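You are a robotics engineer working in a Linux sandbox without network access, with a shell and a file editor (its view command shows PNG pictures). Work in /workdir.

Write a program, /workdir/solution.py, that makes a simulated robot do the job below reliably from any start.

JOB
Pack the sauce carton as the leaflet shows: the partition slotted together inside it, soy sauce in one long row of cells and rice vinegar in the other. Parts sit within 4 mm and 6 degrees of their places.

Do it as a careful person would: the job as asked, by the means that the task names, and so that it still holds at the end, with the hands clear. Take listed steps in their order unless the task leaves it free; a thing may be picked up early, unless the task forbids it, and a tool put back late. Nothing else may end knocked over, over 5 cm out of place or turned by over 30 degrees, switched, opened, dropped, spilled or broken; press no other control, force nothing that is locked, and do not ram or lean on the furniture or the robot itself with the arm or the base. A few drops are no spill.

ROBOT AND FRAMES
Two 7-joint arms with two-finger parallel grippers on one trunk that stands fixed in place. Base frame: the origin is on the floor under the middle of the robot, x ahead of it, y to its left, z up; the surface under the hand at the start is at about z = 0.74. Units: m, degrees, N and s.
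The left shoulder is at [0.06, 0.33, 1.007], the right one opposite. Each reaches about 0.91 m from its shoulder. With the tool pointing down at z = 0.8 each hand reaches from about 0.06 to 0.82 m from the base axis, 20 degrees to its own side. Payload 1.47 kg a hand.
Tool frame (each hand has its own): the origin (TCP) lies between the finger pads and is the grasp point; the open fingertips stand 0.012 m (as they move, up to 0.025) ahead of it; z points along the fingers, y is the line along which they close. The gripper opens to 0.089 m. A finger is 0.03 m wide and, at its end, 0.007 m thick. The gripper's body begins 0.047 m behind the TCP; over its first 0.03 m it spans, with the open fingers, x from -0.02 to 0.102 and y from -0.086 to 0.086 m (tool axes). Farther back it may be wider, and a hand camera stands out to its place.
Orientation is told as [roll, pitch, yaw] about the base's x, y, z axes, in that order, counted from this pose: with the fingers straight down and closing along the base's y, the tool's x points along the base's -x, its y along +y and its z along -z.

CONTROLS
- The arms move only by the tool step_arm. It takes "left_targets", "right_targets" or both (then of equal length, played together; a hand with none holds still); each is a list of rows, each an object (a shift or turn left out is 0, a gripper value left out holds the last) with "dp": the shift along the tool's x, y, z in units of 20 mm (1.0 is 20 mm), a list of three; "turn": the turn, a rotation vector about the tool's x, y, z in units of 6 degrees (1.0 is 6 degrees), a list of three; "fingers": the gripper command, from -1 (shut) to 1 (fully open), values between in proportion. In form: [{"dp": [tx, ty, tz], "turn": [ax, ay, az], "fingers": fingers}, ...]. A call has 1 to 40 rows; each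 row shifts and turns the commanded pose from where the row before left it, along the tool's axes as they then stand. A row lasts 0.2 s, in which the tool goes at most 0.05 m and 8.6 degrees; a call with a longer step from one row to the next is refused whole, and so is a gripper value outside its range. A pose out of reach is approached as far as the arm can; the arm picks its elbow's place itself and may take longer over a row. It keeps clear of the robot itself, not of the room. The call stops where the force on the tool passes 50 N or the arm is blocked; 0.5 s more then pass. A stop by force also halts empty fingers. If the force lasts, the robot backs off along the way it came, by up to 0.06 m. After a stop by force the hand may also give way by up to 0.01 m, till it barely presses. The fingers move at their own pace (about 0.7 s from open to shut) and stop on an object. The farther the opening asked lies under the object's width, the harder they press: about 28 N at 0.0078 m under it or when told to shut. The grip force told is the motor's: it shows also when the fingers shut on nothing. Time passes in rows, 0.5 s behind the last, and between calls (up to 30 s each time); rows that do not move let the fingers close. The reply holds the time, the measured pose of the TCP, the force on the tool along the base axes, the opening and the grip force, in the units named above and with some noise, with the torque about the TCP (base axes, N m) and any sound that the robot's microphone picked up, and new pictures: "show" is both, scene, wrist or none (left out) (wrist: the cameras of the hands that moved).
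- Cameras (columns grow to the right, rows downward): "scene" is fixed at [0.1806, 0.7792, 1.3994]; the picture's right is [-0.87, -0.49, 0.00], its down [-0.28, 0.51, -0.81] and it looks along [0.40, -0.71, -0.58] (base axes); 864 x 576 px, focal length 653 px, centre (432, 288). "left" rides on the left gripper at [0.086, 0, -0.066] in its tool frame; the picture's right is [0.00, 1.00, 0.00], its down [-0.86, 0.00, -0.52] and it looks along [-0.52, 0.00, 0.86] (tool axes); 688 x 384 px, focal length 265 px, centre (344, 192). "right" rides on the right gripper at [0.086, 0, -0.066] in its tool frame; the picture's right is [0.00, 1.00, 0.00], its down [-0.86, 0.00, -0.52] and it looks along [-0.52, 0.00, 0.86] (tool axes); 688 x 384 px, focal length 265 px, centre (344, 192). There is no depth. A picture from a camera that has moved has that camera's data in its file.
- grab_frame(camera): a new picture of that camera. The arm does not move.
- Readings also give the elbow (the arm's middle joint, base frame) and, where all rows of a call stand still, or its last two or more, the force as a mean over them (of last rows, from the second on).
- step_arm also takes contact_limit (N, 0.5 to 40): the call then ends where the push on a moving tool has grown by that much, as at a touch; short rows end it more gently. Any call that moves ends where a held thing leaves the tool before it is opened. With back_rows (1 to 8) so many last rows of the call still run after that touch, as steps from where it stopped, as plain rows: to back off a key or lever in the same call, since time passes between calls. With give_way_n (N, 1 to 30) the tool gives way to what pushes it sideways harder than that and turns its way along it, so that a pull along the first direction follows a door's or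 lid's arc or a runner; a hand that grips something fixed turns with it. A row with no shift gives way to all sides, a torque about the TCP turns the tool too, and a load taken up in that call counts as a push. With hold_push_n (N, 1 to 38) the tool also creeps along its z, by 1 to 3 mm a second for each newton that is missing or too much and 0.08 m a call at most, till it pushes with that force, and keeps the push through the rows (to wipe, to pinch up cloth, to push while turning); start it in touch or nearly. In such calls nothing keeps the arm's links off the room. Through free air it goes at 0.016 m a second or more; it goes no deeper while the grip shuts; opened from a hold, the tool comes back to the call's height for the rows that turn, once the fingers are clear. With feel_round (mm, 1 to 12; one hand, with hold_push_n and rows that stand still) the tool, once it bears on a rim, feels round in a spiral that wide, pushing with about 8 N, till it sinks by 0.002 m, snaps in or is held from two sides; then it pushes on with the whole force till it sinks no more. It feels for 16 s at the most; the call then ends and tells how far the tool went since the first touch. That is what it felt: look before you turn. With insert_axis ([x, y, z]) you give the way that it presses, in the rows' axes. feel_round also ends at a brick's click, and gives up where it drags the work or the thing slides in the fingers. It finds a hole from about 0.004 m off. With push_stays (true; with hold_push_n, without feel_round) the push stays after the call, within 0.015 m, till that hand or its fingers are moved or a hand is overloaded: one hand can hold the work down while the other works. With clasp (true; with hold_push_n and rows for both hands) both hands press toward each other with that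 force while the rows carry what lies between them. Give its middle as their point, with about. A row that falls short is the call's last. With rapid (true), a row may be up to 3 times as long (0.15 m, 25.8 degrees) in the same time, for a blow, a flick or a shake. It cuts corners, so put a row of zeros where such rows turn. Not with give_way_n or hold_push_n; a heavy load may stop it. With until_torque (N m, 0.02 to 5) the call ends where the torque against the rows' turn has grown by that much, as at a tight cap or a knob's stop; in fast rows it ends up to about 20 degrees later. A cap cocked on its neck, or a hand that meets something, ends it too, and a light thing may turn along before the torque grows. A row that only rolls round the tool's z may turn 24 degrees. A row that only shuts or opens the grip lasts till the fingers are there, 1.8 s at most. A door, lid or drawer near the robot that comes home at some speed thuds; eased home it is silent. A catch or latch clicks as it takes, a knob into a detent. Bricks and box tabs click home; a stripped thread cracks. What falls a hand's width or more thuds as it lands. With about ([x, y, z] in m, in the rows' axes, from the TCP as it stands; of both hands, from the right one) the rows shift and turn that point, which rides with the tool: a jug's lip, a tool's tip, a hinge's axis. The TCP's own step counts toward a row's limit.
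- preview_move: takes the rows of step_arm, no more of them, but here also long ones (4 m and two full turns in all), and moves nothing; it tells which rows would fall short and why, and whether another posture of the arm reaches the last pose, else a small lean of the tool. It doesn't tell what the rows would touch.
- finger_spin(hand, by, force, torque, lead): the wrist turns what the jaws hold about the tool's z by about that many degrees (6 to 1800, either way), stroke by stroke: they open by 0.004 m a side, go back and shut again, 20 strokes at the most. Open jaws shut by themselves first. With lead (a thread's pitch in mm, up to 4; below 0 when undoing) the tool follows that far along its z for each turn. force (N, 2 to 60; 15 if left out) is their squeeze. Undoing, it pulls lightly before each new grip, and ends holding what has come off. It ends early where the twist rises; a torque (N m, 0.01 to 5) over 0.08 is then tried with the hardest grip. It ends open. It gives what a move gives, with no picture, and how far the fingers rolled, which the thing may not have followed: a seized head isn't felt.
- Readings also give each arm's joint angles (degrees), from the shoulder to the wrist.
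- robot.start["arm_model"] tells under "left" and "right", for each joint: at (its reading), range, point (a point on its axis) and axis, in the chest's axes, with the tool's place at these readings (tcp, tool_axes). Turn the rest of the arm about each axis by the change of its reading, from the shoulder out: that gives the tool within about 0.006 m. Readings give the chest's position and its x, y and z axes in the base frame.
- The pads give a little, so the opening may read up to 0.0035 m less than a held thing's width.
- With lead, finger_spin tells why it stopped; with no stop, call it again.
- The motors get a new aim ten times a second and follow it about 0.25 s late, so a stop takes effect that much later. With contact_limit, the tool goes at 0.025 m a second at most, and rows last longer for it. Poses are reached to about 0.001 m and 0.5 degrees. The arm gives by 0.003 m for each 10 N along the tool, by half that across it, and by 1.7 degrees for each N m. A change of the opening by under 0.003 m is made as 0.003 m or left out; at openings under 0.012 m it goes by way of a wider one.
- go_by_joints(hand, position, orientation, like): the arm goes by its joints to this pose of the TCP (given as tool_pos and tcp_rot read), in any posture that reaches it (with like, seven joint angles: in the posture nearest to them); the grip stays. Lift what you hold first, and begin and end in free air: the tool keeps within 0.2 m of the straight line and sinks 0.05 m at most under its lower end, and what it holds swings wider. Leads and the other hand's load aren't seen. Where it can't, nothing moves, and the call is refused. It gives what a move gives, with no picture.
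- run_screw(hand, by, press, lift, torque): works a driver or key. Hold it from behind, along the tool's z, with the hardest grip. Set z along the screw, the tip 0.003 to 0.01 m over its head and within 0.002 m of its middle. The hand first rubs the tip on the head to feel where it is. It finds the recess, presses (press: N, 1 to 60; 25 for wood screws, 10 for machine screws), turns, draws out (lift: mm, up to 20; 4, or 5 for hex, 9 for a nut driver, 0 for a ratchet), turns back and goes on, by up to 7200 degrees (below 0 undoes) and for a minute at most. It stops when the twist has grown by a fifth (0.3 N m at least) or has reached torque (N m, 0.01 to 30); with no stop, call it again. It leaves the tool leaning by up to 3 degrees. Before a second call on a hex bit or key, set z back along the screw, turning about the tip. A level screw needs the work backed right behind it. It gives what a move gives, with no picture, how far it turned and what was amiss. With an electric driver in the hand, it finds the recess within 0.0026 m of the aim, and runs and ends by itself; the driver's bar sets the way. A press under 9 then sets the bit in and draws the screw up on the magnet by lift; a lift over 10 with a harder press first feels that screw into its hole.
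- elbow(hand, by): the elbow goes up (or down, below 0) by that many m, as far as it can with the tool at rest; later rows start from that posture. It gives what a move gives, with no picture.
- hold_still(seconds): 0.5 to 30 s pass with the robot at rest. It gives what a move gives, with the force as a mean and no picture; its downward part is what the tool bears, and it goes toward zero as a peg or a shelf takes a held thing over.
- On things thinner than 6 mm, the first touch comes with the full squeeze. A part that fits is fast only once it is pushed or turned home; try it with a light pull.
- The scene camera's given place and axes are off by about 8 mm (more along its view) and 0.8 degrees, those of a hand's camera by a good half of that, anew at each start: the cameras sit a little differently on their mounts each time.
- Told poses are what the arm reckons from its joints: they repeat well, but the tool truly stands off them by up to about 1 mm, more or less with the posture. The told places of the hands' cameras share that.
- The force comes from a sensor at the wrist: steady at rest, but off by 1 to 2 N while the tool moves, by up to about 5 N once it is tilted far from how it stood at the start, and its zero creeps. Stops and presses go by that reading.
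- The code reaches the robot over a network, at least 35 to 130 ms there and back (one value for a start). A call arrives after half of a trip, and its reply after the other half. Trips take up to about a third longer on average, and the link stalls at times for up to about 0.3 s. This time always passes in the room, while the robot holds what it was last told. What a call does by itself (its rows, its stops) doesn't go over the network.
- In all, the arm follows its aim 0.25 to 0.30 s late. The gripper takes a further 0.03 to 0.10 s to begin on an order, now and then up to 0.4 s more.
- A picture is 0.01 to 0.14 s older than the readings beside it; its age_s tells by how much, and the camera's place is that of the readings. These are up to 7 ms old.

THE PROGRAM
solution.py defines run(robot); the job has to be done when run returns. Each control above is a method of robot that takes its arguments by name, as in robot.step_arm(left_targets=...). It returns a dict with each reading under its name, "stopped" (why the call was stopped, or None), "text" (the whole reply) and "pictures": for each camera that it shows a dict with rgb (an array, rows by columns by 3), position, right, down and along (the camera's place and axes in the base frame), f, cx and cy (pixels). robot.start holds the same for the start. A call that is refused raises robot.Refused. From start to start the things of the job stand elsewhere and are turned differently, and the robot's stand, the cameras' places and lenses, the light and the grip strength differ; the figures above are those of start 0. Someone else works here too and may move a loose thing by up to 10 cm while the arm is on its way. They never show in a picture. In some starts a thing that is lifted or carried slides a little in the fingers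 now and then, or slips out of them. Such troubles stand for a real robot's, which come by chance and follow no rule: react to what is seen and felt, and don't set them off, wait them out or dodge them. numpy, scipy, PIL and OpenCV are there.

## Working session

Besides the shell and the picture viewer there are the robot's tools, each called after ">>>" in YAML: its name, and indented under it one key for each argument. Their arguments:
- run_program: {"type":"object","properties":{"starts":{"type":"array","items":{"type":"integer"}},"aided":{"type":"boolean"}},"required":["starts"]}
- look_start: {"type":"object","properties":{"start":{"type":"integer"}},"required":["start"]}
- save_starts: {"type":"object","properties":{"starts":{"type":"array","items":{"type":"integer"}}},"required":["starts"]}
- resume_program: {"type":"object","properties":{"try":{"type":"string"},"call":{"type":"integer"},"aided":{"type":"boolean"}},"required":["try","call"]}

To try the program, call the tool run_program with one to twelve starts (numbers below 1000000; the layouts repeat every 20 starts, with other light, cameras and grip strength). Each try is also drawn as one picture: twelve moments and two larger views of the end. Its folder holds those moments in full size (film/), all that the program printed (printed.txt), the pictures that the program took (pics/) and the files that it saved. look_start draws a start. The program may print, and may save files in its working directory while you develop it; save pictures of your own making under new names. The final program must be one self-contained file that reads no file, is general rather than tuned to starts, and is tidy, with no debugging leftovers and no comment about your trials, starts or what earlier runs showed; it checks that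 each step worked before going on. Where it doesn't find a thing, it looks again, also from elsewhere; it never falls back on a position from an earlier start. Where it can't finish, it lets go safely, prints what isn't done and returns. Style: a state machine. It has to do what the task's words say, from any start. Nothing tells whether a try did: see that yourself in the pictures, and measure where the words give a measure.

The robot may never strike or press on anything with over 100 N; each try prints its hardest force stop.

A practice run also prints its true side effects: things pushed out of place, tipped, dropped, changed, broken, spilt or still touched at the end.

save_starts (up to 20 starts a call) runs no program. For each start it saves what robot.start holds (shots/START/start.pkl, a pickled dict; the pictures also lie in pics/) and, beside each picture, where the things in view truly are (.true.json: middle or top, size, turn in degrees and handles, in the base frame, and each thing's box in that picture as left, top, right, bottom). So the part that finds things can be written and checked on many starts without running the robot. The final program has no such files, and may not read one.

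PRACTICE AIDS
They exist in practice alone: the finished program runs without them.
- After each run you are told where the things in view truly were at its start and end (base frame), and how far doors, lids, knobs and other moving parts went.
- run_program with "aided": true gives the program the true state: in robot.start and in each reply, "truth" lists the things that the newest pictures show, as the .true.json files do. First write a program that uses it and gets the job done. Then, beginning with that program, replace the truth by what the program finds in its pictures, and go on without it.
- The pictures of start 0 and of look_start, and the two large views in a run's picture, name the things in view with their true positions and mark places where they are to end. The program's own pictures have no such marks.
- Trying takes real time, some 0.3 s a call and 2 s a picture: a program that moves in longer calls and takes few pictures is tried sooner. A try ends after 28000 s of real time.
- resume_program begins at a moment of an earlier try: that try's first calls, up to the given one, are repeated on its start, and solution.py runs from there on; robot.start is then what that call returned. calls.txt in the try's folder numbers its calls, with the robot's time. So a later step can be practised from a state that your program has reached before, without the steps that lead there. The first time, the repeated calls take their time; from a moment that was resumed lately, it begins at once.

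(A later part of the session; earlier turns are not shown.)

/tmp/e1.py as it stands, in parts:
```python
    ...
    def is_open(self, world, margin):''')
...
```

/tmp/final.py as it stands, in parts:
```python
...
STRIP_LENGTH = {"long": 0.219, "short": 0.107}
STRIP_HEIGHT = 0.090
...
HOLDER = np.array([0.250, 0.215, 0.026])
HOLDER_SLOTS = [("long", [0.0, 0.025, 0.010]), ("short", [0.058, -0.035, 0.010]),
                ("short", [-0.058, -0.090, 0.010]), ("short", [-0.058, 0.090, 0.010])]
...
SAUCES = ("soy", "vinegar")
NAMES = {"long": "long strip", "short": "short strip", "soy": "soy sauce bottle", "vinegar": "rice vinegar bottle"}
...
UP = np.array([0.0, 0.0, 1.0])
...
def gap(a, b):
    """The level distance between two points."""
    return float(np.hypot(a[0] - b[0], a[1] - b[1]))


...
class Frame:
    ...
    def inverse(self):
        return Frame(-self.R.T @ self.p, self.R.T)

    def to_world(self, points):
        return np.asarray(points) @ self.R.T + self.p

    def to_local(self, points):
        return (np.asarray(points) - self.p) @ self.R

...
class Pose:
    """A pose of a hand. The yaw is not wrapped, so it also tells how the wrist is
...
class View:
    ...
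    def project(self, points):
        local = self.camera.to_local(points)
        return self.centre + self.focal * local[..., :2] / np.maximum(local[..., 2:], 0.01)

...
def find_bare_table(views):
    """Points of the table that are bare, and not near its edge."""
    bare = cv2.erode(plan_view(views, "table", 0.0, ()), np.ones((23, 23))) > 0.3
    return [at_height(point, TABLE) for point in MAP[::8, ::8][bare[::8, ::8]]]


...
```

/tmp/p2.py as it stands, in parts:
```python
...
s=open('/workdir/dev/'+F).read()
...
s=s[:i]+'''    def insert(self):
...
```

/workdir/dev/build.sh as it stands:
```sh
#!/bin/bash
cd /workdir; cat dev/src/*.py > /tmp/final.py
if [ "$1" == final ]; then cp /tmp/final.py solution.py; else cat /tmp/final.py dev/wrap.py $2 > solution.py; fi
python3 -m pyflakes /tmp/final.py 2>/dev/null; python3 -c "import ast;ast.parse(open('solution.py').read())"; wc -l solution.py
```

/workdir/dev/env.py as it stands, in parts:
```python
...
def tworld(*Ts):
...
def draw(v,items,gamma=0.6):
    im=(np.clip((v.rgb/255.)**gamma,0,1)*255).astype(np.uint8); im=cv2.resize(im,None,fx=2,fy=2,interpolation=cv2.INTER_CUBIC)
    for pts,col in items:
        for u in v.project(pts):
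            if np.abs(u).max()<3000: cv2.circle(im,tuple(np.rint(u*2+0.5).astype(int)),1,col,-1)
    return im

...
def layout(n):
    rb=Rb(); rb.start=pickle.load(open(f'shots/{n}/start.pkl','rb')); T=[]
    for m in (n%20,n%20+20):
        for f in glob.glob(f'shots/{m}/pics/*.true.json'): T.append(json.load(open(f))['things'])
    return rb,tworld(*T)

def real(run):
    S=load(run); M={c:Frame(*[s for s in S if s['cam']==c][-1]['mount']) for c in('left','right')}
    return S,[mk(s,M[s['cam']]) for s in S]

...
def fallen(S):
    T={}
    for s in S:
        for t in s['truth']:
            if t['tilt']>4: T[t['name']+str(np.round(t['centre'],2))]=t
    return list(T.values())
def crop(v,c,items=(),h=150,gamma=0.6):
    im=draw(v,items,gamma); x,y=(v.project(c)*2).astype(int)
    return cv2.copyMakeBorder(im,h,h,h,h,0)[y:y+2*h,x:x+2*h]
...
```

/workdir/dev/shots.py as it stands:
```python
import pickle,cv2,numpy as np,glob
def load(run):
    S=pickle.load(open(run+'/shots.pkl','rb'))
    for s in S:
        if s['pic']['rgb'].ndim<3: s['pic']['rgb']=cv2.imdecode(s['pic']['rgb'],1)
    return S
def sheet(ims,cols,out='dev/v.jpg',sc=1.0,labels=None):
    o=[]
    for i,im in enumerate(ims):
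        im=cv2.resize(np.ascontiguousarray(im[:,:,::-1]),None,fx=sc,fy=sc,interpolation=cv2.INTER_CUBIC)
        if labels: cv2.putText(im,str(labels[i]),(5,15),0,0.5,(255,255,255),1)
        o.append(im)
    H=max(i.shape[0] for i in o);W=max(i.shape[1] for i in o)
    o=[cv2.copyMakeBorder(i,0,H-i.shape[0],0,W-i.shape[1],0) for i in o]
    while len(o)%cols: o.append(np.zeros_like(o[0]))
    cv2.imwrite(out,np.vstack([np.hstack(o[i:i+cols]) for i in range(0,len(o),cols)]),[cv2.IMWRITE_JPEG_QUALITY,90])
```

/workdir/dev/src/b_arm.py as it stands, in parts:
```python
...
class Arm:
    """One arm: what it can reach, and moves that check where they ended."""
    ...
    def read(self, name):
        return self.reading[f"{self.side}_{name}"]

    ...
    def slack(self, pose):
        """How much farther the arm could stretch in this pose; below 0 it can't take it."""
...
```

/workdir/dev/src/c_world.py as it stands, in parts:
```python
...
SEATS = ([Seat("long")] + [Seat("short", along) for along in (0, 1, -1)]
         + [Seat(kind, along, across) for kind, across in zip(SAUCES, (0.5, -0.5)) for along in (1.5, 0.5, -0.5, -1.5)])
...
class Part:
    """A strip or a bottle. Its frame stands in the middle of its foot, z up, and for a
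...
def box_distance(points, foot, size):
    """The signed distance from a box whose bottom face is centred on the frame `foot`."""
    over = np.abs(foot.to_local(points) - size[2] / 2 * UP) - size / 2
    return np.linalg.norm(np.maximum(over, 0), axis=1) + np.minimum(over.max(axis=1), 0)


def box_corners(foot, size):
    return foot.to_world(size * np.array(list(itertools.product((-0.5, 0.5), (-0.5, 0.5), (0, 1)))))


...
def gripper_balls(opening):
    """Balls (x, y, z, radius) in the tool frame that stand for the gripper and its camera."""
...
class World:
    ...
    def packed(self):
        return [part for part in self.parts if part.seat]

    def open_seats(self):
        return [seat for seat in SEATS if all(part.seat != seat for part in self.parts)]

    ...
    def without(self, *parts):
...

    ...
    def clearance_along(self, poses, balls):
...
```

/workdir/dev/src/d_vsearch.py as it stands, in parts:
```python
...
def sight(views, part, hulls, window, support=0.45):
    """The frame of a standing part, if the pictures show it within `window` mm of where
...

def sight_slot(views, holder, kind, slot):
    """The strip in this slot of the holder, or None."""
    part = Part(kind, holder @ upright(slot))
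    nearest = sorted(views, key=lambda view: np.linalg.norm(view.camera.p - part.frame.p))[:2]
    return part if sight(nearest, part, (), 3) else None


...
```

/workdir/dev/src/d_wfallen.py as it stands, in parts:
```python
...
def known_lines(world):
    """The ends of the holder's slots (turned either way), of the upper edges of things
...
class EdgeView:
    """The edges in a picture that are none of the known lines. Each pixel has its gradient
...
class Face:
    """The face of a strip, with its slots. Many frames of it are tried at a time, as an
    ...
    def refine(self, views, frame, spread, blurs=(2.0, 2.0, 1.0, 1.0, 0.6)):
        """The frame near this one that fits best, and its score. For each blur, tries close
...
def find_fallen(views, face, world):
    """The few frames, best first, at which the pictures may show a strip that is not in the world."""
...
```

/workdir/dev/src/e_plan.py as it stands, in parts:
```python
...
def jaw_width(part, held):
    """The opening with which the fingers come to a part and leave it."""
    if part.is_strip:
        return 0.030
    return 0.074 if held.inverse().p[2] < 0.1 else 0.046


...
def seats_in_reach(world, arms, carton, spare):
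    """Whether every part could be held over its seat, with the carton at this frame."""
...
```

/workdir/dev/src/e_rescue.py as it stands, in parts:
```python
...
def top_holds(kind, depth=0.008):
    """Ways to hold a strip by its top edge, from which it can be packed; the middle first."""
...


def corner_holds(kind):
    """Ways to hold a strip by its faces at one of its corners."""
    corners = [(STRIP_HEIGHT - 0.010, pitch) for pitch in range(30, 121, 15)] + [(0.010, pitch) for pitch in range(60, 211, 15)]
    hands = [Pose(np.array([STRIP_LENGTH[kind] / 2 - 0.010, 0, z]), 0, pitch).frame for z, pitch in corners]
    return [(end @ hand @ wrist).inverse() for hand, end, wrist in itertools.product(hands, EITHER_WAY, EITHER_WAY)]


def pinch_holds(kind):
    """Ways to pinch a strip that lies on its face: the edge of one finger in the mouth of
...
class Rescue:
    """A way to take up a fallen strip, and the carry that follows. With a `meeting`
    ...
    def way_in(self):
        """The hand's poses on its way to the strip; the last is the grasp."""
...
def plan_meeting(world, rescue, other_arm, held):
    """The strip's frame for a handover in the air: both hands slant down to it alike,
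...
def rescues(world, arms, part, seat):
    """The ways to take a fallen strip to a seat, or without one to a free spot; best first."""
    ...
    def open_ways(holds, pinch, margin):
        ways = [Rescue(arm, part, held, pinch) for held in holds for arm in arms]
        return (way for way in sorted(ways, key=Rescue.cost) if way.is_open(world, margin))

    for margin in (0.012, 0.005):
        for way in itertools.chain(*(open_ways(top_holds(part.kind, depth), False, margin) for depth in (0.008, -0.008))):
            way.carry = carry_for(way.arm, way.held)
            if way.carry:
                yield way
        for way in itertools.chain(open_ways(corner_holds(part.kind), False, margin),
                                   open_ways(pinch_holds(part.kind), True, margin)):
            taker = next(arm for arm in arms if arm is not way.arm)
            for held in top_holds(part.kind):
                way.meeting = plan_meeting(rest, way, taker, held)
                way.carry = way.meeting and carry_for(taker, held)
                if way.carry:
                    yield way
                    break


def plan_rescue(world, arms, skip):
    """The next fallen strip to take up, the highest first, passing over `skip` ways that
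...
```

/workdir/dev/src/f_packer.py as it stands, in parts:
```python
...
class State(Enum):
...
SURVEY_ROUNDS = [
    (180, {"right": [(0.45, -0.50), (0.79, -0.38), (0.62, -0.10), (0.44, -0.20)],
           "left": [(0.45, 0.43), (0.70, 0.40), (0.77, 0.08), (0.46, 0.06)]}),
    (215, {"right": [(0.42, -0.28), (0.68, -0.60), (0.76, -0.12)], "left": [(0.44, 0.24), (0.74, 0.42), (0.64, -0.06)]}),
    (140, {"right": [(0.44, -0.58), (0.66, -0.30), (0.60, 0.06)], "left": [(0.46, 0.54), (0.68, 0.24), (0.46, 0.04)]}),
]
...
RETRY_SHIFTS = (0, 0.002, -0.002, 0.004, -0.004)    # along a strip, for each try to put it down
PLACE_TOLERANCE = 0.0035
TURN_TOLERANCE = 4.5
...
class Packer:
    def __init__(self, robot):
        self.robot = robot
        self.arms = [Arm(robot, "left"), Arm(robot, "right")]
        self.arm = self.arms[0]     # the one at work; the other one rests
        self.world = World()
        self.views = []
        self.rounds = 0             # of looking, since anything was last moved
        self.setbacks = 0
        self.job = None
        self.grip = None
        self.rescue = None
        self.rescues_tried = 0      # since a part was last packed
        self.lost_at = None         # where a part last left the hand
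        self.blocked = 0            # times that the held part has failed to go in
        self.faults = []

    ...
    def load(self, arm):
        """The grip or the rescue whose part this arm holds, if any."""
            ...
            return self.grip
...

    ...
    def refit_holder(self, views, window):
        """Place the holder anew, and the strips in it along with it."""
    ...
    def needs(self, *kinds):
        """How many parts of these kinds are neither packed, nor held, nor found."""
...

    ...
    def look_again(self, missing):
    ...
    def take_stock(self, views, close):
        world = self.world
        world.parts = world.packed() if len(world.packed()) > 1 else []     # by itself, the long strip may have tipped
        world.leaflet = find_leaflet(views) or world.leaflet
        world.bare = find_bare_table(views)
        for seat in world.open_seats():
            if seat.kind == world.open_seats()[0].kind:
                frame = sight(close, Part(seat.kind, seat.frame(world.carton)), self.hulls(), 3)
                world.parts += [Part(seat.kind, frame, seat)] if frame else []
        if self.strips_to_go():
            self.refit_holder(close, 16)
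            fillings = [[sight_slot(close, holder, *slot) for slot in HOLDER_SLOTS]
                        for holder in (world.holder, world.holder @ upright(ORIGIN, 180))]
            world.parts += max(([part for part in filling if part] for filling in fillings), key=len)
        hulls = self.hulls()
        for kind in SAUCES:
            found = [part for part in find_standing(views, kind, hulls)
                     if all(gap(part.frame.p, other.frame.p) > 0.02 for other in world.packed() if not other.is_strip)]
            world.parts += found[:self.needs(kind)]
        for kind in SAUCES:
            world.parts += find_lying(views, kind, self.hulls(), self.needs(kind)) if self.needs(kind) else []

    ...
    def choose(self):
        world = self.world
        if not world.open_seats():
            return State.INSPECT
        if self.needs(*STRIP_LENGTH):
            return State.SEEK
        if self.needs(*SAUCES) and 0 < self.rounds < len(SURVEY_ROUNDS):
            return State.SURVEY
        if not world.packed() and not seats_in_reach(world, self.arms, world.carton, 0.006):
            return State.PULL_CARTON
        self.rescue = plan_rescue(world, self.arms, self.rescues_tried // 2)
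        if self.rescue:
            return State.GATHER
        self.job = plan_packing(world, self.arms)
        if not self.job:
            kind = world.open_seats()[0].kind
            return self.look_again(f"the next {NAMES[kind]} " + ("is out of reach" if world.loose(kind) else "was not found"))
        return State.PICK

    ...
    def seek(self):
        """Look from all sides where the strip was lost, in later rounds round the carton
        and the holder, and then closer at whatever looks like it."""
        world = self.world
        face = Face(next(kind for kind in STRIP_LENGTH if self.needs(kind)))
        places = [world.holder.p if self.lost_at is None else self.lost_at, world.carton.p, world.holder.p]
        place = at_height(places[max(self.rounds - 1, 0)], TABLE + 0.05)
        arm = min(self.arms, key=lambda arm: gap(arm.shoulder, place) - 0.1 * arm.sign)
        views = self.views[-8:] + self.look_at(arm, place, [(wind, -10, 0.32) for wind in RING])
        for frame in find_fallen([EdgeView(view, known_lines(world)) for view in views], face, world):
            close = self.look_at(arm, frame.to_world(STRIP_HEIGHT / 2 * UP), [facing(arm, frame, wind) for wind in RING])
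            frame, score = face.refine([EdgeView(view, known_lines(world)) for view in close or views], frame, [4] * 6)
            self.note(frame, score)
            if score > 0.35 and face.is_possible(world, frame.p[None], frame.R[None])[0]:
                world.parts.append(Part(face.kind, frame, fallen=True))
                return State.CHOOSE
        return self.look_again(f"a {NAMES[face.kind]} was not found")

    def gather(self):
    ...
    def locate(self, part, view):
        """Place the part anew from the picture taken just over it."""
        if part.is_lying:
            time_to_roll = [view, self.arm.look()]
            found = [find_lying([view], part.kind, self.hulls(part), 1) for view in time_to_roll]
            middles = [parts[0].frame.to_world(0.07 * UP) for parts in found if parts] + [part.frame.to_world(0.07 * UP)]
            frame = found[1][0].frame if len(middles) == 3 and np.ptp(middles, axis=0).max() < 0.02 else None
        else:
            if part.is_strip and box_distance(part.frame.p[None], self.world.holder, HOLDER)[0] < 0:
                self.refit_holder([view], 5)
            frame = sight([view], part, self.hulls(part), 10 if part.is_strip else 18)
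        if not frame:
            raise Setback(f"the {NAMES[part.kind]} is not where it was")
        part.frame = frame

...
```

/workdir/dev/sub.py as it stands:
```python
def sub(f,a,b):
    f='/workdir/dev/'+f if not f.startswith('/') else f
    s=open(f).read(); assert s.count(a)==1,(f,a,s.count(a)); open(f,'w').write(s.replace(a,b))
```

```bash
cd /workdir; cat > /tmp/t7.py <<'E'
exec(open('/workdir/dev/env.py').read())
for run,ex,ring1,ring2,first in (('runs/031_start125',(40,52),(52,57),(62,67),(57,62)),('runs/031_start131',(19,32),(32,37),(42,47),(37,42))):
    S,V=real(run); T=[t for s in S[ex[0]:ex[1]] for t in s['truth']]; F=fallen(S[ex[0]:ex[1]])
    W=tworld([t for t in T if t['tilt']<=4]); print(F)
    face=Face('long'); views=V[ex[1]-8:ex[1]]+V[ring1[0]:ring1[1]]
    fr=find_fallen([EdgeView(v,known_lines(W)) for v in views],face,W)[0]
    fr,sc=face.refine([EdgeView(v,known_lines(W)) for v in V[first[0]:first[1]]],fr,[4]*6); print('long',fr.to_world(0.045*UP),fr.lean,sc)
    W.parts.append(Part('long',fr,fallen=True))
    face=Face('short'); 
    for name,views in (('ring',V[ex[1]-8:ex[1]]+V[ring2[0]:ring2[1]]),('ring+close',V[ex[1]-8:ex[1]]+V[ring2[0]:ring2[1]]+V[first[0]:first[1]])):
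        E=[EdgeView(v,known_lines(W)) for v in views]
        for fr in find_fallen(E,face,W): print(name,np.round(fr.to_world(0.045*UP),3),round(fr.lean),face.refine(E,fr,[2]*6)[1])
    c=np.array([t for t in F if 'short' in t['name']][0]['centre'])
    sheet([crop(v,c,h=130) for v in V[ring2[0]:ring2[1]]+V[first[0]:first[1]]],5,'dev/v%s.jpg'%run[-3:])
E
python3 /tmp/t7.py; python3 -c "
import cv2,numpy as np
cv2.imwrite('dev/v.jpg',np.vstack([cv2.imread('dev/v125.jpg'),cv2.imread('dev/v131.jpg')]))"
```

```text
[{'name': 'long partition strip', 'centre': [0.626, 0.002, 0.779], 'size': [0.219, 0.004, 0.09], 'yaw': -10.0, 'tilt': 41, 'foot_top_z': [0.744, 0.814]}, {'name': 'short partition strip', 'centre': [0.615, 0.09, 0.81], 'size': [0.107, 0.004, 0.09], 'yaw': -99.0, 'tilt': 7, 'foot_top_z': [0.763, 0.856]}]
long [0.62561948 0.00133428 0.77868621] 41.57360311801517 0.4627540350120372
ring+close [0.616 0.089 0.811] 8 0.28697799053994894
ring+close [0.384 0.173 0.787] 10 0.2531085668383594
[{'name': 'long partition strip', 'centre': [0.513, 0.142, 0.805], 'size': [0.219, 0.004, 0.09], 'yaw': -63.0, 'tilt': 31, 'foot_top_z': [0.766, 0.845]}, {'name': 'short partition strip', 'centre': [0.447, 0.232, 0.795], 'size': [0.107, 0.004, 0.09], 'yaw': -63.0, 'tilt': 7, 'foot_top_z': [0.75, 0.84]}]
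long [0.51296016 0.14151214 0.80672433] 31.837786118166463 0.4212431123627562
ring [0.297 0.17  0.742] 86 0.2570247701178234
ring+close [0.297 0.17  0.742] 86 0.25686061771589247Traceback (most recent call last):
  File "/tmp/t7.py", line 14, in <module>
    sheet([crop(v,c,h=130) for v in V[ring2[0]:ring2[1]]+V[first[0]:first[1]]],5,'dev/v%s.jpg'%run[-3:])
    ~~~~~^^^^^^^^^^^^^^^^^^^^^^^^^^^^^^^^^^^^^^^^^^^^^^^^^^^^^^^^^^^^^^^^^^^^^^^^^^^^^^^^^^^^^^^^^^^^^^^
  File "/workdir/dev/shots.py", line 10, in sheet
    im=cv2.resize(np.ascontiguousarray(im[:,:,::-1]),None,fx=sc,fy=sc,interpolation=cv2.INTER_CUBIC)
cv2.error: OpenCV(4.12.0) /io/opencv/modules/imgproc/src/resize.cpp:4208: error: (-215:Assertion failed) !ssize.empty() in function 'resize'

[ WARN:0@0.009] global loadsave.cpp:275 findDecoder imread_('dev/v131.jpg'): can't open/read file: check file path/integrity
Traceback (most recent call last):
  File "<string>", line 3, in <module>
    cv2.imwrite('dev/v.jpg',np.vstack([cv2.imread('dev/v125.jpg'),cv2.imread('dev/v131.jpg')]))
                            ~~~~~~~~~^^^^^^^^^^^^^^^^^^^^^^^^^^^^^^^^^^^^^^^^^^^^^^^^^^^^^^^^^
ValueError: all the input arrays must have same number of dimensions, but the array at index 0 has 3 dimension(s) and the array at index 1 has 2 dimension(s)
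```

View /workdir/dev/v.jpg

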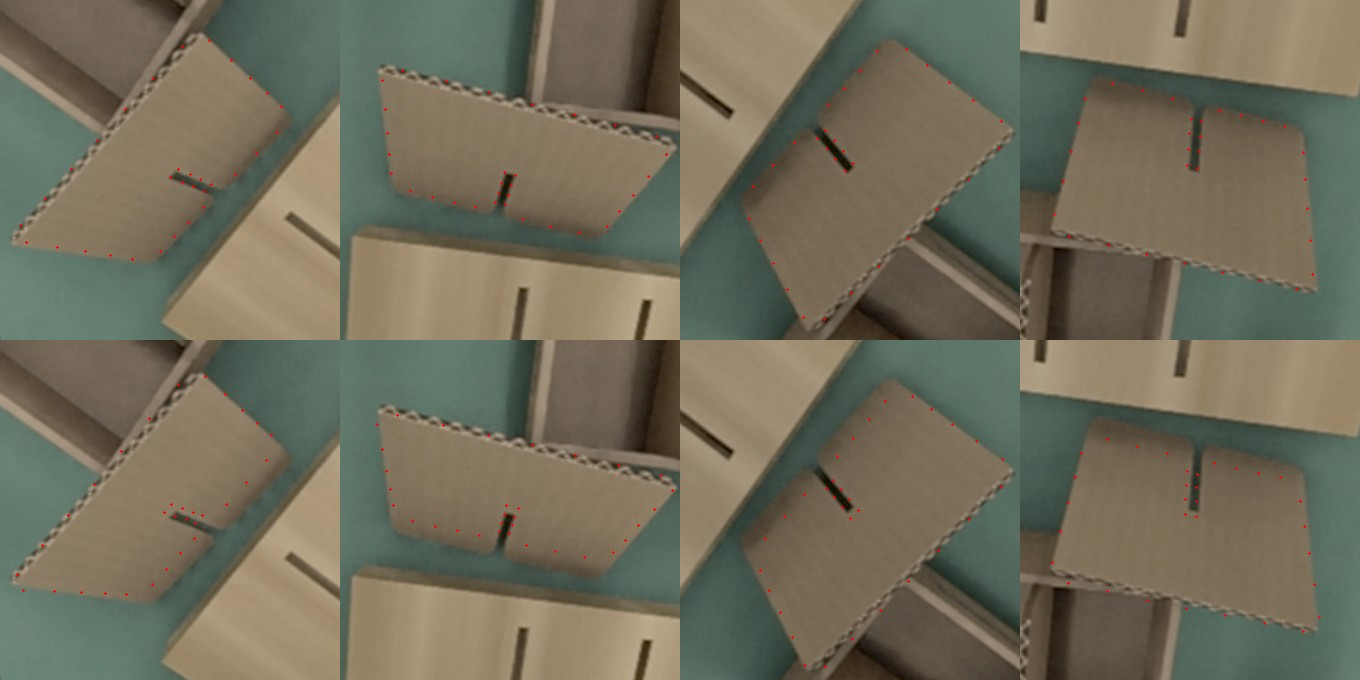

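```bash
cd /workdir; cat >> dev/env.py <<'E'
def crop(v,c,items=(),h=150,gamma=0.6):
    im=draw(v,items,gamma); x,y=np.clip((v.project(c)*2).astype(int),0,[im.shape[1]-1,im.shape[0]-1])
    return cv2.copyMakeBorder(im,h,h,h,h,0)[y:y+2*h,x:x+2*h]
E
python3 /tmp/t7.py >/dev/null; python3 -c "
import cv2,numpy as np
cv2.imwrite('dev/v.jpg',np.vstack([cv2.imread('dev/v125.jpg'),cv2.imread('dev/v131.jpg')]))"
```

```text
(no output)
```

View /workdir/dev/v.jpg

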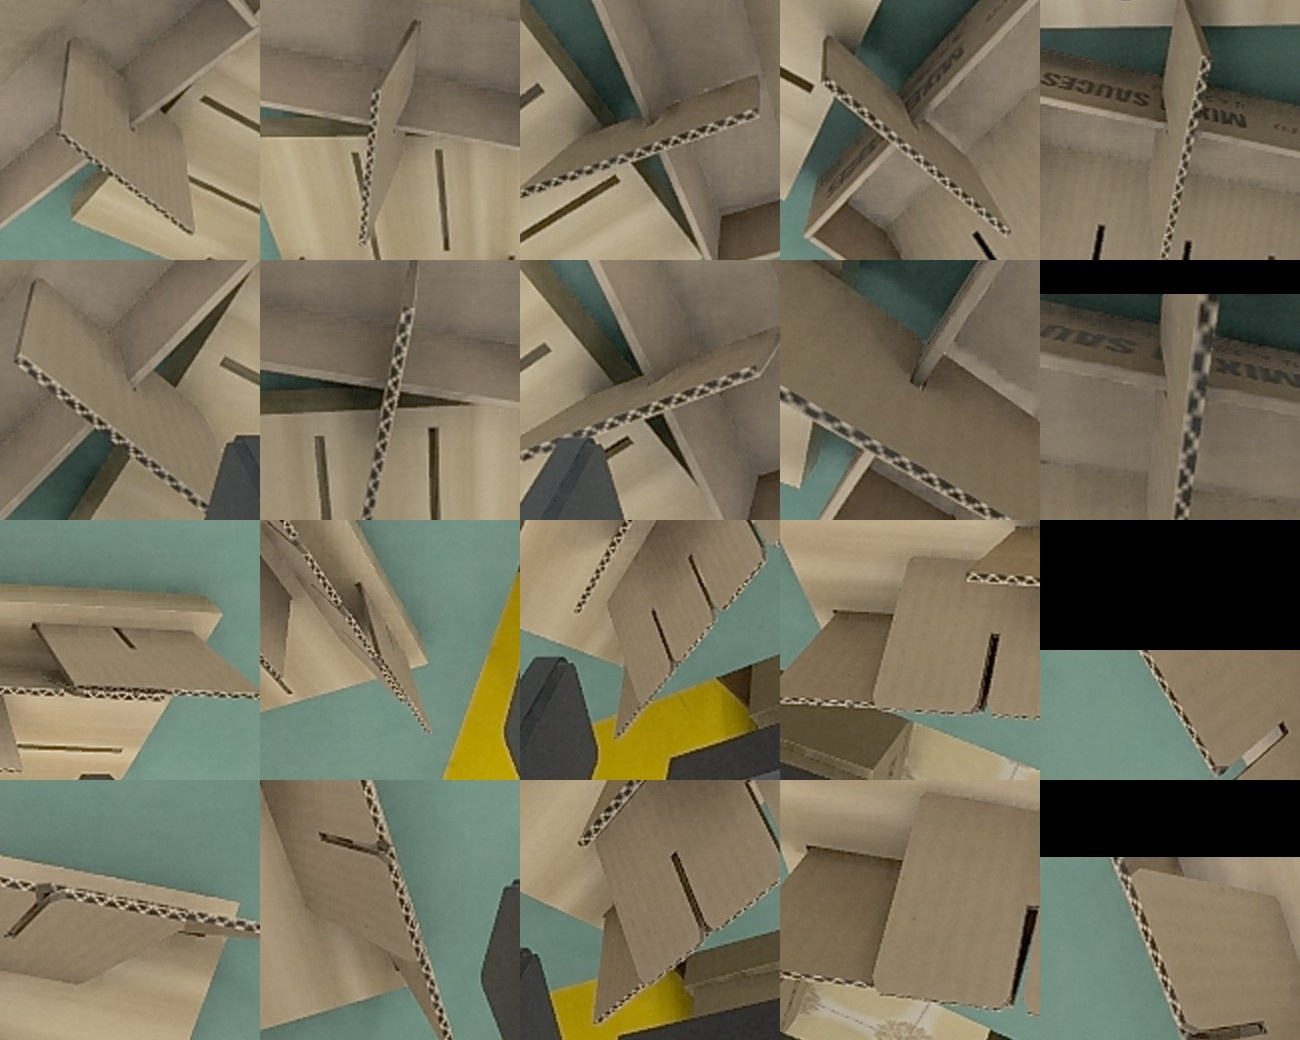

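```bash
cd /workdir/dev; cat > /tmp/e2.py <<'E'
exec(open('/workdir/dev/sub.py').read())
f='src/f_packer.py'
sub(f,'''        if self.needs(*STRIP_LENGTH):
            return State.SEEK
        if self.needs(*SAUCES) and 0 < self.rounds < len(SURVEY_ROUNDS):
            return State.SURVEY
        if not world.packed() and not seats_in_reach(world, self.arms, world.carton, 0.006):
            return State.PULL_CARTON
        self.rescue = plan_rescue(world, self.arms, self.rescues_tried // 2)
        if self.rescue:
            return State.GATHER
''','''        if self.to_seek:
            return State.SEEK
        self.rescue = plan_rescue(world, self.arms, self.rescues_tried // 2)
        if self.rescue:
            return State.GATHER
        if (self.needs(*STRIP_LENGTH) or self.needs(*SAUCES) and self.rounds) and self.rounds < len(SURVEY_ROUNDS):
            return State.SURVEY
        if not world.packed() and not seats_in_reach(world, self.arms, world.carton, 0.006):
            return State.PULL_CARTON
''')
sub(f,'''        face = Face(next(kind for kind in STRIP_LENGTH if self.needs(kind)))
''','''        face = Face(self.to_seek.pop(0))
''')
sub(f,'''                world.parts.append(Part(face.kind, frame, fallen=True))
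                return State.CHOOSE
        return self.look_again(f"a {NAMES[face.kind]} was not found")
''','''                world.parts.append(Part(face.kind, frame, fallen=True))
                break
        return State.CHOOSE
''')
sub(f,'''        self.lost_at = None         # where a part last left the hand
''','''        self.lost_at = None         # where a part last left the hand
        self.to_seek = []           # the kinds of the strips that are neither in the holder nor in their seats
''')
sub(f,'''            fillings = [[sight_slot(close, holder, *slot) for slot in HOLDER_SLOTS]
''','''            fillings = [[sight_slot(close, holder, *slot, 3 if self.rounds == 1 else SLOT_PLAY) for slot in HOLDER_SLOTS]
''')
sub(f,'''        hulls = self.hulls()
        for kind in SAUCES:
            found''','''        self.to_seek = [kind for kind in STRIP_LENGTH for _ in range(self.needs(kind))]
        hulls = self.hulls()
        for kind in SAUCES:
            found''')
sub(f,'''        else:
            if part.is_strip and box_distance(part.frame.p[None], self.world.holder, HOLDER)[0] < 0:
                self.refit_holder([view], 5)
            frame = sight([view], part, self.hulls(part), 10 if part.is_strip else 18)
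''','''        elif part.is_strip and box_distance(part.frame.p[None], self.world.holder, HOLDER)[0] < 0:
            self.refit_holder([view], 5)
            frame = sight([view], part, self.hulls(part), SLOT_PLAY)
            if frame and gap(frame.p, part.frame.p) > 0.003:    # it leans in its slot; the fingers will right it
                frame = part.frame
        else:
            frame = sight([view], part, self.hulls(part), 10 if part.is_strip else 18)
''')
sub(f,'''PLACE_TOLERANCE = 0.0035''','''SLOT_PLAY = 12                          # mm that the top of a strip may lean out of its slot
PLACE_TOLERANCE = 0.0035''')
sub('src/d_vsearch.py','''def sight_slot(views, holder, kind, slot):''','''def sight_slot(views, holder, kind, slot, window):''')
sub('src/d_vsearch.py','''sight(nearest, part, (), 3)''','''sight(nearest, part, (), window)''')
sub('src/e_plan.py','''    if part.is_strip:
        return 0.030
''','''    if part.is_strip:
        return 0.034
''')
E
python3 /tmp/e2.py; cd /workdir; cat runs/031_start132/log.txt | uniq | head -28 | cut -c1-200; cat /tmp/t4.py
```

```text
survey t 38.9 cpu 3.6 shots 0 7 carton (array([ 0.571, -0.098]), -93) {'long': 0, 'short': 0, 'soy': 0, 'vinegar': 0} packed 0 lying 0 leaflet True -> EXAMINE
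examine t 85.9 cpu 5.4 shots 8 15 carton (array([ 0.57 , -0.098]), -94) {'long': 1, 'short': 3, 'soy': 4, 'vinegar': 4} packed 0 lying 0 leaflet True -> CHOOSE
long [0.642 0.207] (0.0,) left pitch 0 wind 96 t 85.9 call 41 shot 16
    stand looks 5
     seen [0.  0.1] -0.2 TRUE [0. 0. 0.] tilt 0 yaw 0  
short [0.577 0.155] (0,) left pitch 0 wind 103 t 149.2 call 83 shot 26
     seen [0.  1.7] -0.2 TRUE [-0.1  1.   0. ] tilt 0 yaw 0 proud -0.4[44.5 33.1] 
short [0.533 0.275] (1,) left pitch 15 wind 271 t 183.8 call 107 shot 31
     seen [-0.   0.7] -0.1 TRUE [-0.1  0.1  0. ] tilt 0 yaw 0 proud 0.6[44.6 34.4] 
short [0.711 0.26 ] (-1,) left pitch 0 wind 271 t 220.7 call 132 shot 36
       ['heard: thud']
   DROP short row 10 [0.598 0.01  0.973] call 144
  !! carry t=239.6 call 144 shot 38: Setback('the left arm did not get to its pose: dropped on purpose') [0.598 0.01  0.973]
recover -> SURVEY t 243.9 []
survey t 279.9 cpu 3.8 shots 39 46 carton (array([ 0.57 , -0.096]), -94) {'long': 0, 'short': 0, 'soy': 4, 'vinegar': 4} packed 3 lying 0 leaflet True -> EXAMINE
examine t 311.0 cpu 4.0 shots 47 51 carton (array([ 0.57 , -0.096]), -94) {'long': 0, 'short': 0, 'soy': 4, 'vinegar': 4} packed 3 lying 0 leaflet True -> CHOOSE
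   FALLEN short partition strip [0.573, 0.03, 0.799] yaw 140.0 tilt 67 call 180
choose -> SEEK t 311.0 []
      fit 0.64 lean 67 [0.574 0.029 0.8  ] ('err', array([ 0.6, -0.9,  1.4]), 67) shot 61
  seek -> CHOOSE cpu 7.7 shots 52 61 call 200 [0.0886, 0.0889]
choose -> SURVEY t 359.2 []
survey t 392.7 cpu 4.4 shots 62 67 carton (array([ 0.57 , -0.096]), -94) {'long': 0, 'short': 1, 'soy': 4, 'vinegar': 4} packed 3 lying 1 leaflet True -> EXAMINE
examine t 424.6 cpu 5.2 shots 68 72 carton (array([ 0.57 , -0.096]), -94) {'long': 0, 'short': 0, 'soy': 4, 'vinegar': 4} packed 3 lying 0 leaflet True -> CHOOSE
choose -> SEEK t 424.6 []
      fit 0.61 lean 67 [0.573 0.029 0.8  ] ('err', array([ 0.4, -1. ,  1.1]), 67) shot 82
  seek -> CHOOSE cpu 8.3 shots 73 82 call 249 [0.0886, 0.0889]
choose -> SURVEY t 473.7 []
  !! survey t=481.5 call 251 shot 82: Setback('the left arm did not get to its pose') [0.349 0.56  1.117]
exec(open('dev/env.py').read())
rb,_=layout(0); arms=[Arm(rb,'left'),Arm(rb,'right')]
for run,(W,part) in pickle.load(open('/tmp/fallen.pkl','rb')).items():
    seat=[s for s in W.open_seats() if s.kind=='short'][0]; t0=time.time()
    ws=list(itertools.islice(rescues(W,arms,part,seat),2)); o=''
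    for w in ws:
        p=w.way_in()[-1]; o+=' | %s %s wind %d p %d r %d'%(w.arm.side,'pinch' if w.pinch else 'corner' if w.meeting else 'top',w.arm.wind(p),p.pitch,p.roll)
        if w.meeting:
            for a,h in ((w.arm,w.held),(w.carry.arm,w.carry.held)):
                q=a.unwound(pose_of(w.meeting@h.inverse(),0)); o+=' (%d %d %d)'%(a.wind(q),q.pitch,q.roll)
    print(run[-3:],round(part.frame.lean),'%.1fs'%(time.time()-t0),o)
```

```bash
cd /workdir; cat > /tmp/t8.py <<'E'
exec(open('/workdir/dev/env.py').read())
run='runs/031_start132'
S,V=real(run); ex=(39,52); T=[t for s in S[ex[0]:ex[1]] for t in s['truth']]; F=fallen(S[ex[0]:ex[1]])
W=tworld([t for t in T if t['tilt']<=4])
for p in W.parts:
    if p.is_strip:
        for seat in SEATS[:4]:
            if seat.kind==p.kind and gap(seat.frame(W.carton).p,p.frame.p)<0.005: p.seat=seat
face=Face('short'); E=[EdgeView(v,known_lines(W)) for v in V[44:57]]
fr=find_fallen(E,face,W)[0]; fr,sc=face.refine([EdgeView(v,known_lines(W)) for v in V[57:62]],fr,[4]*6); print(fr.p,fr.R,sc)
part=Part('short',fr,fallen=True); W.parts.append(part); W.bare=find_bare_table(V[39:52])
pickle.dump((W,part),open('/tmp/f132.pkl','wb'))
print(np.round(W.carton.to_local(box_corners(fr,part.size))*1e3))
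sheet([crop(v,part.middle,h=170) for v in V[52:58]],3)
E
python3 /tmp/t8.py
```

```text
[0.61390244 0.0404968  0.78355006] [[-0.44955237  0.05555964 -0.89152442]
 [ 0.38562139 -0.88819756 -0.2498024 ]
 [-0.80572874 -0.45609015  0.37786633]] 0.636570391681846
[[-122.   59.   88.]
 [ -94.  -19.  122.]
 [-119.   60.   86.]
 [ -91.  -19.  120.]
 [-160.    9.    1.]
 [-132.  -70.   35.]
 [-156.    9.   -0.]
 [-128.  -69.   34.]]
```

View /workdir/dev/v.jpg

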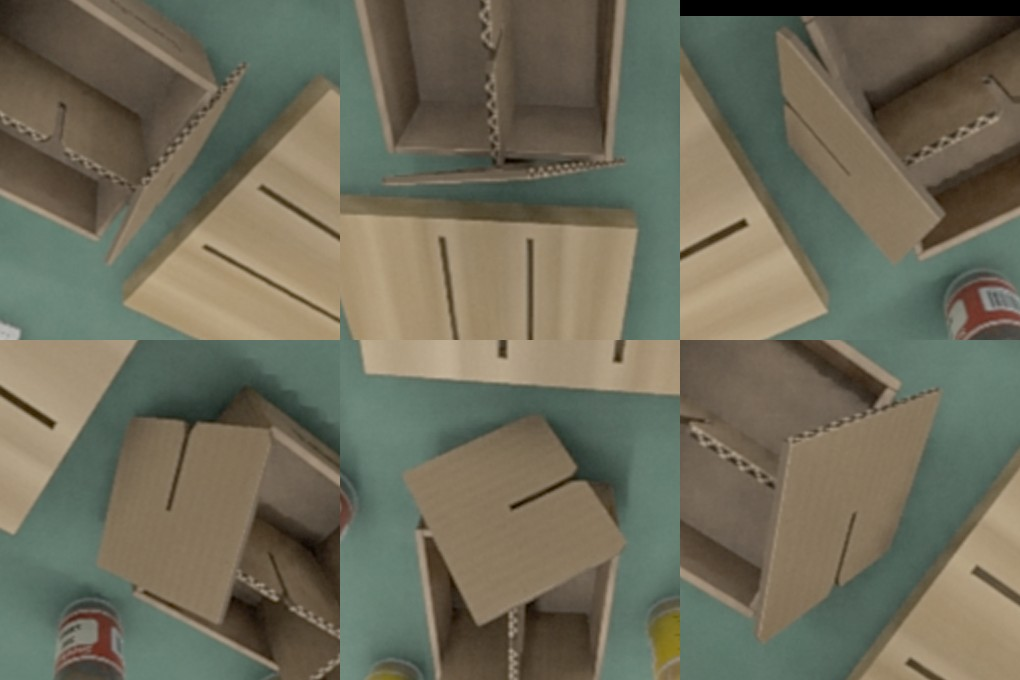

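```bash
cd /workdir; cat > /tmp/t9.py <<'E'
exec(open('/workdir/dev/env.py').read())
rb,_=layout(0); arms=[Arm(rb,'left'),Arm(rb,'right')]
W,part=pickle.load(open('/tmp/f132.pkl','rb')); print(W.open_seats()[0])
rest=W.without(part)
for name,hs in (('top',top_holds('short')),('corner',corner_holds('short'))):
  for i,h in enumerate(hs):
    for arm in arms:
        w=Rescue(arm,part,h,False); path=w.way_in()
        if path[0].frame.R[2,2]>-0.5: continue
        balls=gripper_balls(w.opening); c=rest.clearance_along(path,balls)
        if c<-0.002: continue
        taker=[a for a in arms if a is not arm][0]
        print(name,i,arm.side,np.round(h.inverse().p*1e3),'down %.2f slack %.3f clear %.1f'%(path[0].frame.R[2,2],arm.slack(path[1]),c*1e3),w.is_open(W,0.005),sum(plan_meeting(rest,w,taker,t) is not None for t in top_holds('short')))
print(list(itertools.islice(rescues(W,arms,part,W.open_seats()[0]),1)))
E
python3 /tmp/t9.py | cut -c1-200
```

```text
Seat(kind='short', along=0, across=0.0)
corner 18 left [-44.   0.  80.] down -0.81 slack -0.047 clear -1.6 False 6
corner 18 right [-44.   0.  80.] down -0.81 slack -1.000 clear -1.6 False 6
corner 19 left [-44.   0.  80.] down -0.81 slack -0.047 clear -1.6 False 4
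corner 19 right [-44.   0.  80.] down -0.81 slack 0.053 clear -1.6 False 4
[]
```

```bash
cd /workdir/dev; cat > /tmp/e3.py <<'E'
exec(open('/workdir/dev/sub.py').read())
f='src/e_rescue.py'
sub(f,'''def corner_holds(kind):
    """Ways to hold a strip by its faces at one of its corners."""
    corners = [(STRIP_HEIGHT - 0.010, pitch) for pitch in range(30, 121, 15)] + [(0.010, pitch) for pitch in range(60, 211, 15)]
    hands = [Pose(np.array([STRIP_LENGTH[kind] / 2 - 0.010, 0, z]), 0, pitch).frame for z, pitch in corners]
''','''def corner_holds(kind, depth):
    """Ways to hold a strip by its faces at one of its corners."""
    corners = [(STRIP_HEIGHT - depth, pitch) for pitch in range(30, 121, 15)] + [(depth, pitch) for pitch in range(60, 211, 15)]
    hands = [Pose(np.array([STRIP_LENGTH[kind] / 2 - depth, 0, z]), 0, pitch).frame for z, pitch in corners]
''')
sub(f,'''        for way in itertools.chain(open_ways(corner_holds(part.kind), False, margin),
                                   open_ways(pinch_holds(part.kind), True, margin)):
''','''        for way in itertools.chain(*(open_ways(corner_holds(part.kind, depth), False, margin) for depth in (0.010, 0.0)),
                                   open_ways(pinch_holds(part.kind), True, margin)):
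''')
E
python3 /tmp/e3.py; cd /workdir; sed -i "s/corner_holds('short')/corner_holds('short',0.0)/" /tmp/t9.py; python3 /tmp/t9.py | cut -c1-200; dev/build.sh
```

```text
Seat(kind='short', along=0, across=0.0)
corner 3 left [-54.   0.  90.] down -0.73 slack 0.151 clear 2.2 True 1
corner 3 right [-54.   0.  90.] down -0.73 slack 0.269 clear 2.2 True 1
corner 6 left [-54.   0.  90.] down -0.84 slack 0.101 clear -0.9 False 0
corner 6 right [-54.   0.  90.] down -0.84 slack 0.234 clear -0.9 False 0
corner 7 left [-54.   0.  90.] down -0.84 slack 0.101 clear 2.2 True 3
corner 7 right [-54.   0.  90.] down -0.84 slack 0.234 clear 2.2 True 3
corner 10 left [-54.   0.  90.] down -0.89 slack 0.049 clear -0.2 False 2
corner 10 right [-54.   0.  90.] down -0.89 slack 0.182 clear -0.2 False 2
corner 11 left [-54.   0.  90.] down -0.89 slack 0.049 clear -0.2 False 5
corner 11 right [-54.   0.  90.] down -0.89 slack 0.182 clear -0.2 False 5
corner 14 left [-53.   0.  90.] down -0.88 slack -0.002 clear 4.1 False 5
corner 14 right [-53.   0.  90.] down -0.88 slack 0.122 clear 4.1 True 5
corner 15 left [-53.   0.  90.] down -0.88 slack -0.002 clear 4.1 False 6
corner 15 right [-53.   0.  90.] down -0.88 slack 0.122 clear 4.1 True 6
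corner 18 left [-54.   0.  90.] down -0.81 slack -0.049 clear 6.5 False 9
corner 18 right [-54.   0.  90.] down -0.81 slack -1.000 clear 6.5 False 9
corner 19 left [-54.   0.  90.] down -0.81 slack -0.049 clear 6.5 False 6
corner 19 right [-54.   0.  90.] down -0.81 slack 0.058 clear 6.5 True 6
corner 22 left [-54.   0.  90.] down -0.68 slack -0.089 clear 8.6 False 6
corner 22 right [-54.   0.  90.] down -0.68 slack -1.000 clear 8.6 False 6
corner 23 left [-54.   0.  90.] down -0.68 slack -0.089 clear 8.6 False 3
corner 23 right [-54.   0.  90.] down -0.68 slack -0.004 clear 8.6 False 3
corner 26 left [-54.   0.  90.] down -0.51 slack -0.120 clear 7.5 False 7
corner 26 right [-54.   0.  90.] down -0.51 slack -1.000 clear 7.5 False 7
corner 27 left [-54.   0.  90.] down -0.51 slack -0.120 clear 7.5 False 3
corner 27 right [-54.   0.  90.] down -0.51 slack -0.062 clear 7.5 False 3
[Rescue(arm=<built.Arm object at 0x7f660594d590>, part=Part(kind='short', frame=Frame(p=array([0.61390244, 0.0404968 , 0.78355006]), R=array([[-0.44955237,  0.05555964, -0.89152442],
       [ 0.38562139, -0.88819756, -0.2498024 ],
       [-0.80572874, -0.45609015,  0.37786633]])), seat=None, fallen=True), held=Frame(p=array([-0.07308651,  0.        ,  0.07497075]), R=array([[ 0.25881905, -0.        ,  0.96592583],
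       [-0.        , -1.        ,  0.        ],
       [ 0.96592583, -0.        , -0.25881905]])), pinch=False, carry=Carry(arm=<built.Arm object at 0x7f6605980590>, part=Part(kind='short', frame=Frame(p=array([0.388, 0.12 , 0.74 ]), R=array([[ 1.,
       [ 0.,  1.,  0.],
       [-0.,  0.,  1.]])), seat=None, fallen=False), held=Frame(p=array([0.02122316, 0.        , 0.07920592]), R=array([[ 0.96592583, -0.        , -0.25881905],
       [-0.        , -1.        ,  0.        ],
       [-0.25881905,  0.        , -0.96592583]])), pick=None, target=Frame(p=array([0.388, 0.12 , 0.74 ]), R=array([[ 1.,  0.,  0.],
       [ 0.,  1.,  0.],
       [-0.,  0.,  1.]])), seat=Seat(kind='short', along=0, across=0.0)), meeting=Frame(p=array([ 0.41161787, -0.01797555,  0.94214682]), R=array([[ 0.36599815, -0.90630779,  0.21130913],
       [ 0.78488557,  0.42261826,  0.45315389],
       [-0.5       ,  0.        ,  0.8660254 ]])))]
2271 solution.py
```

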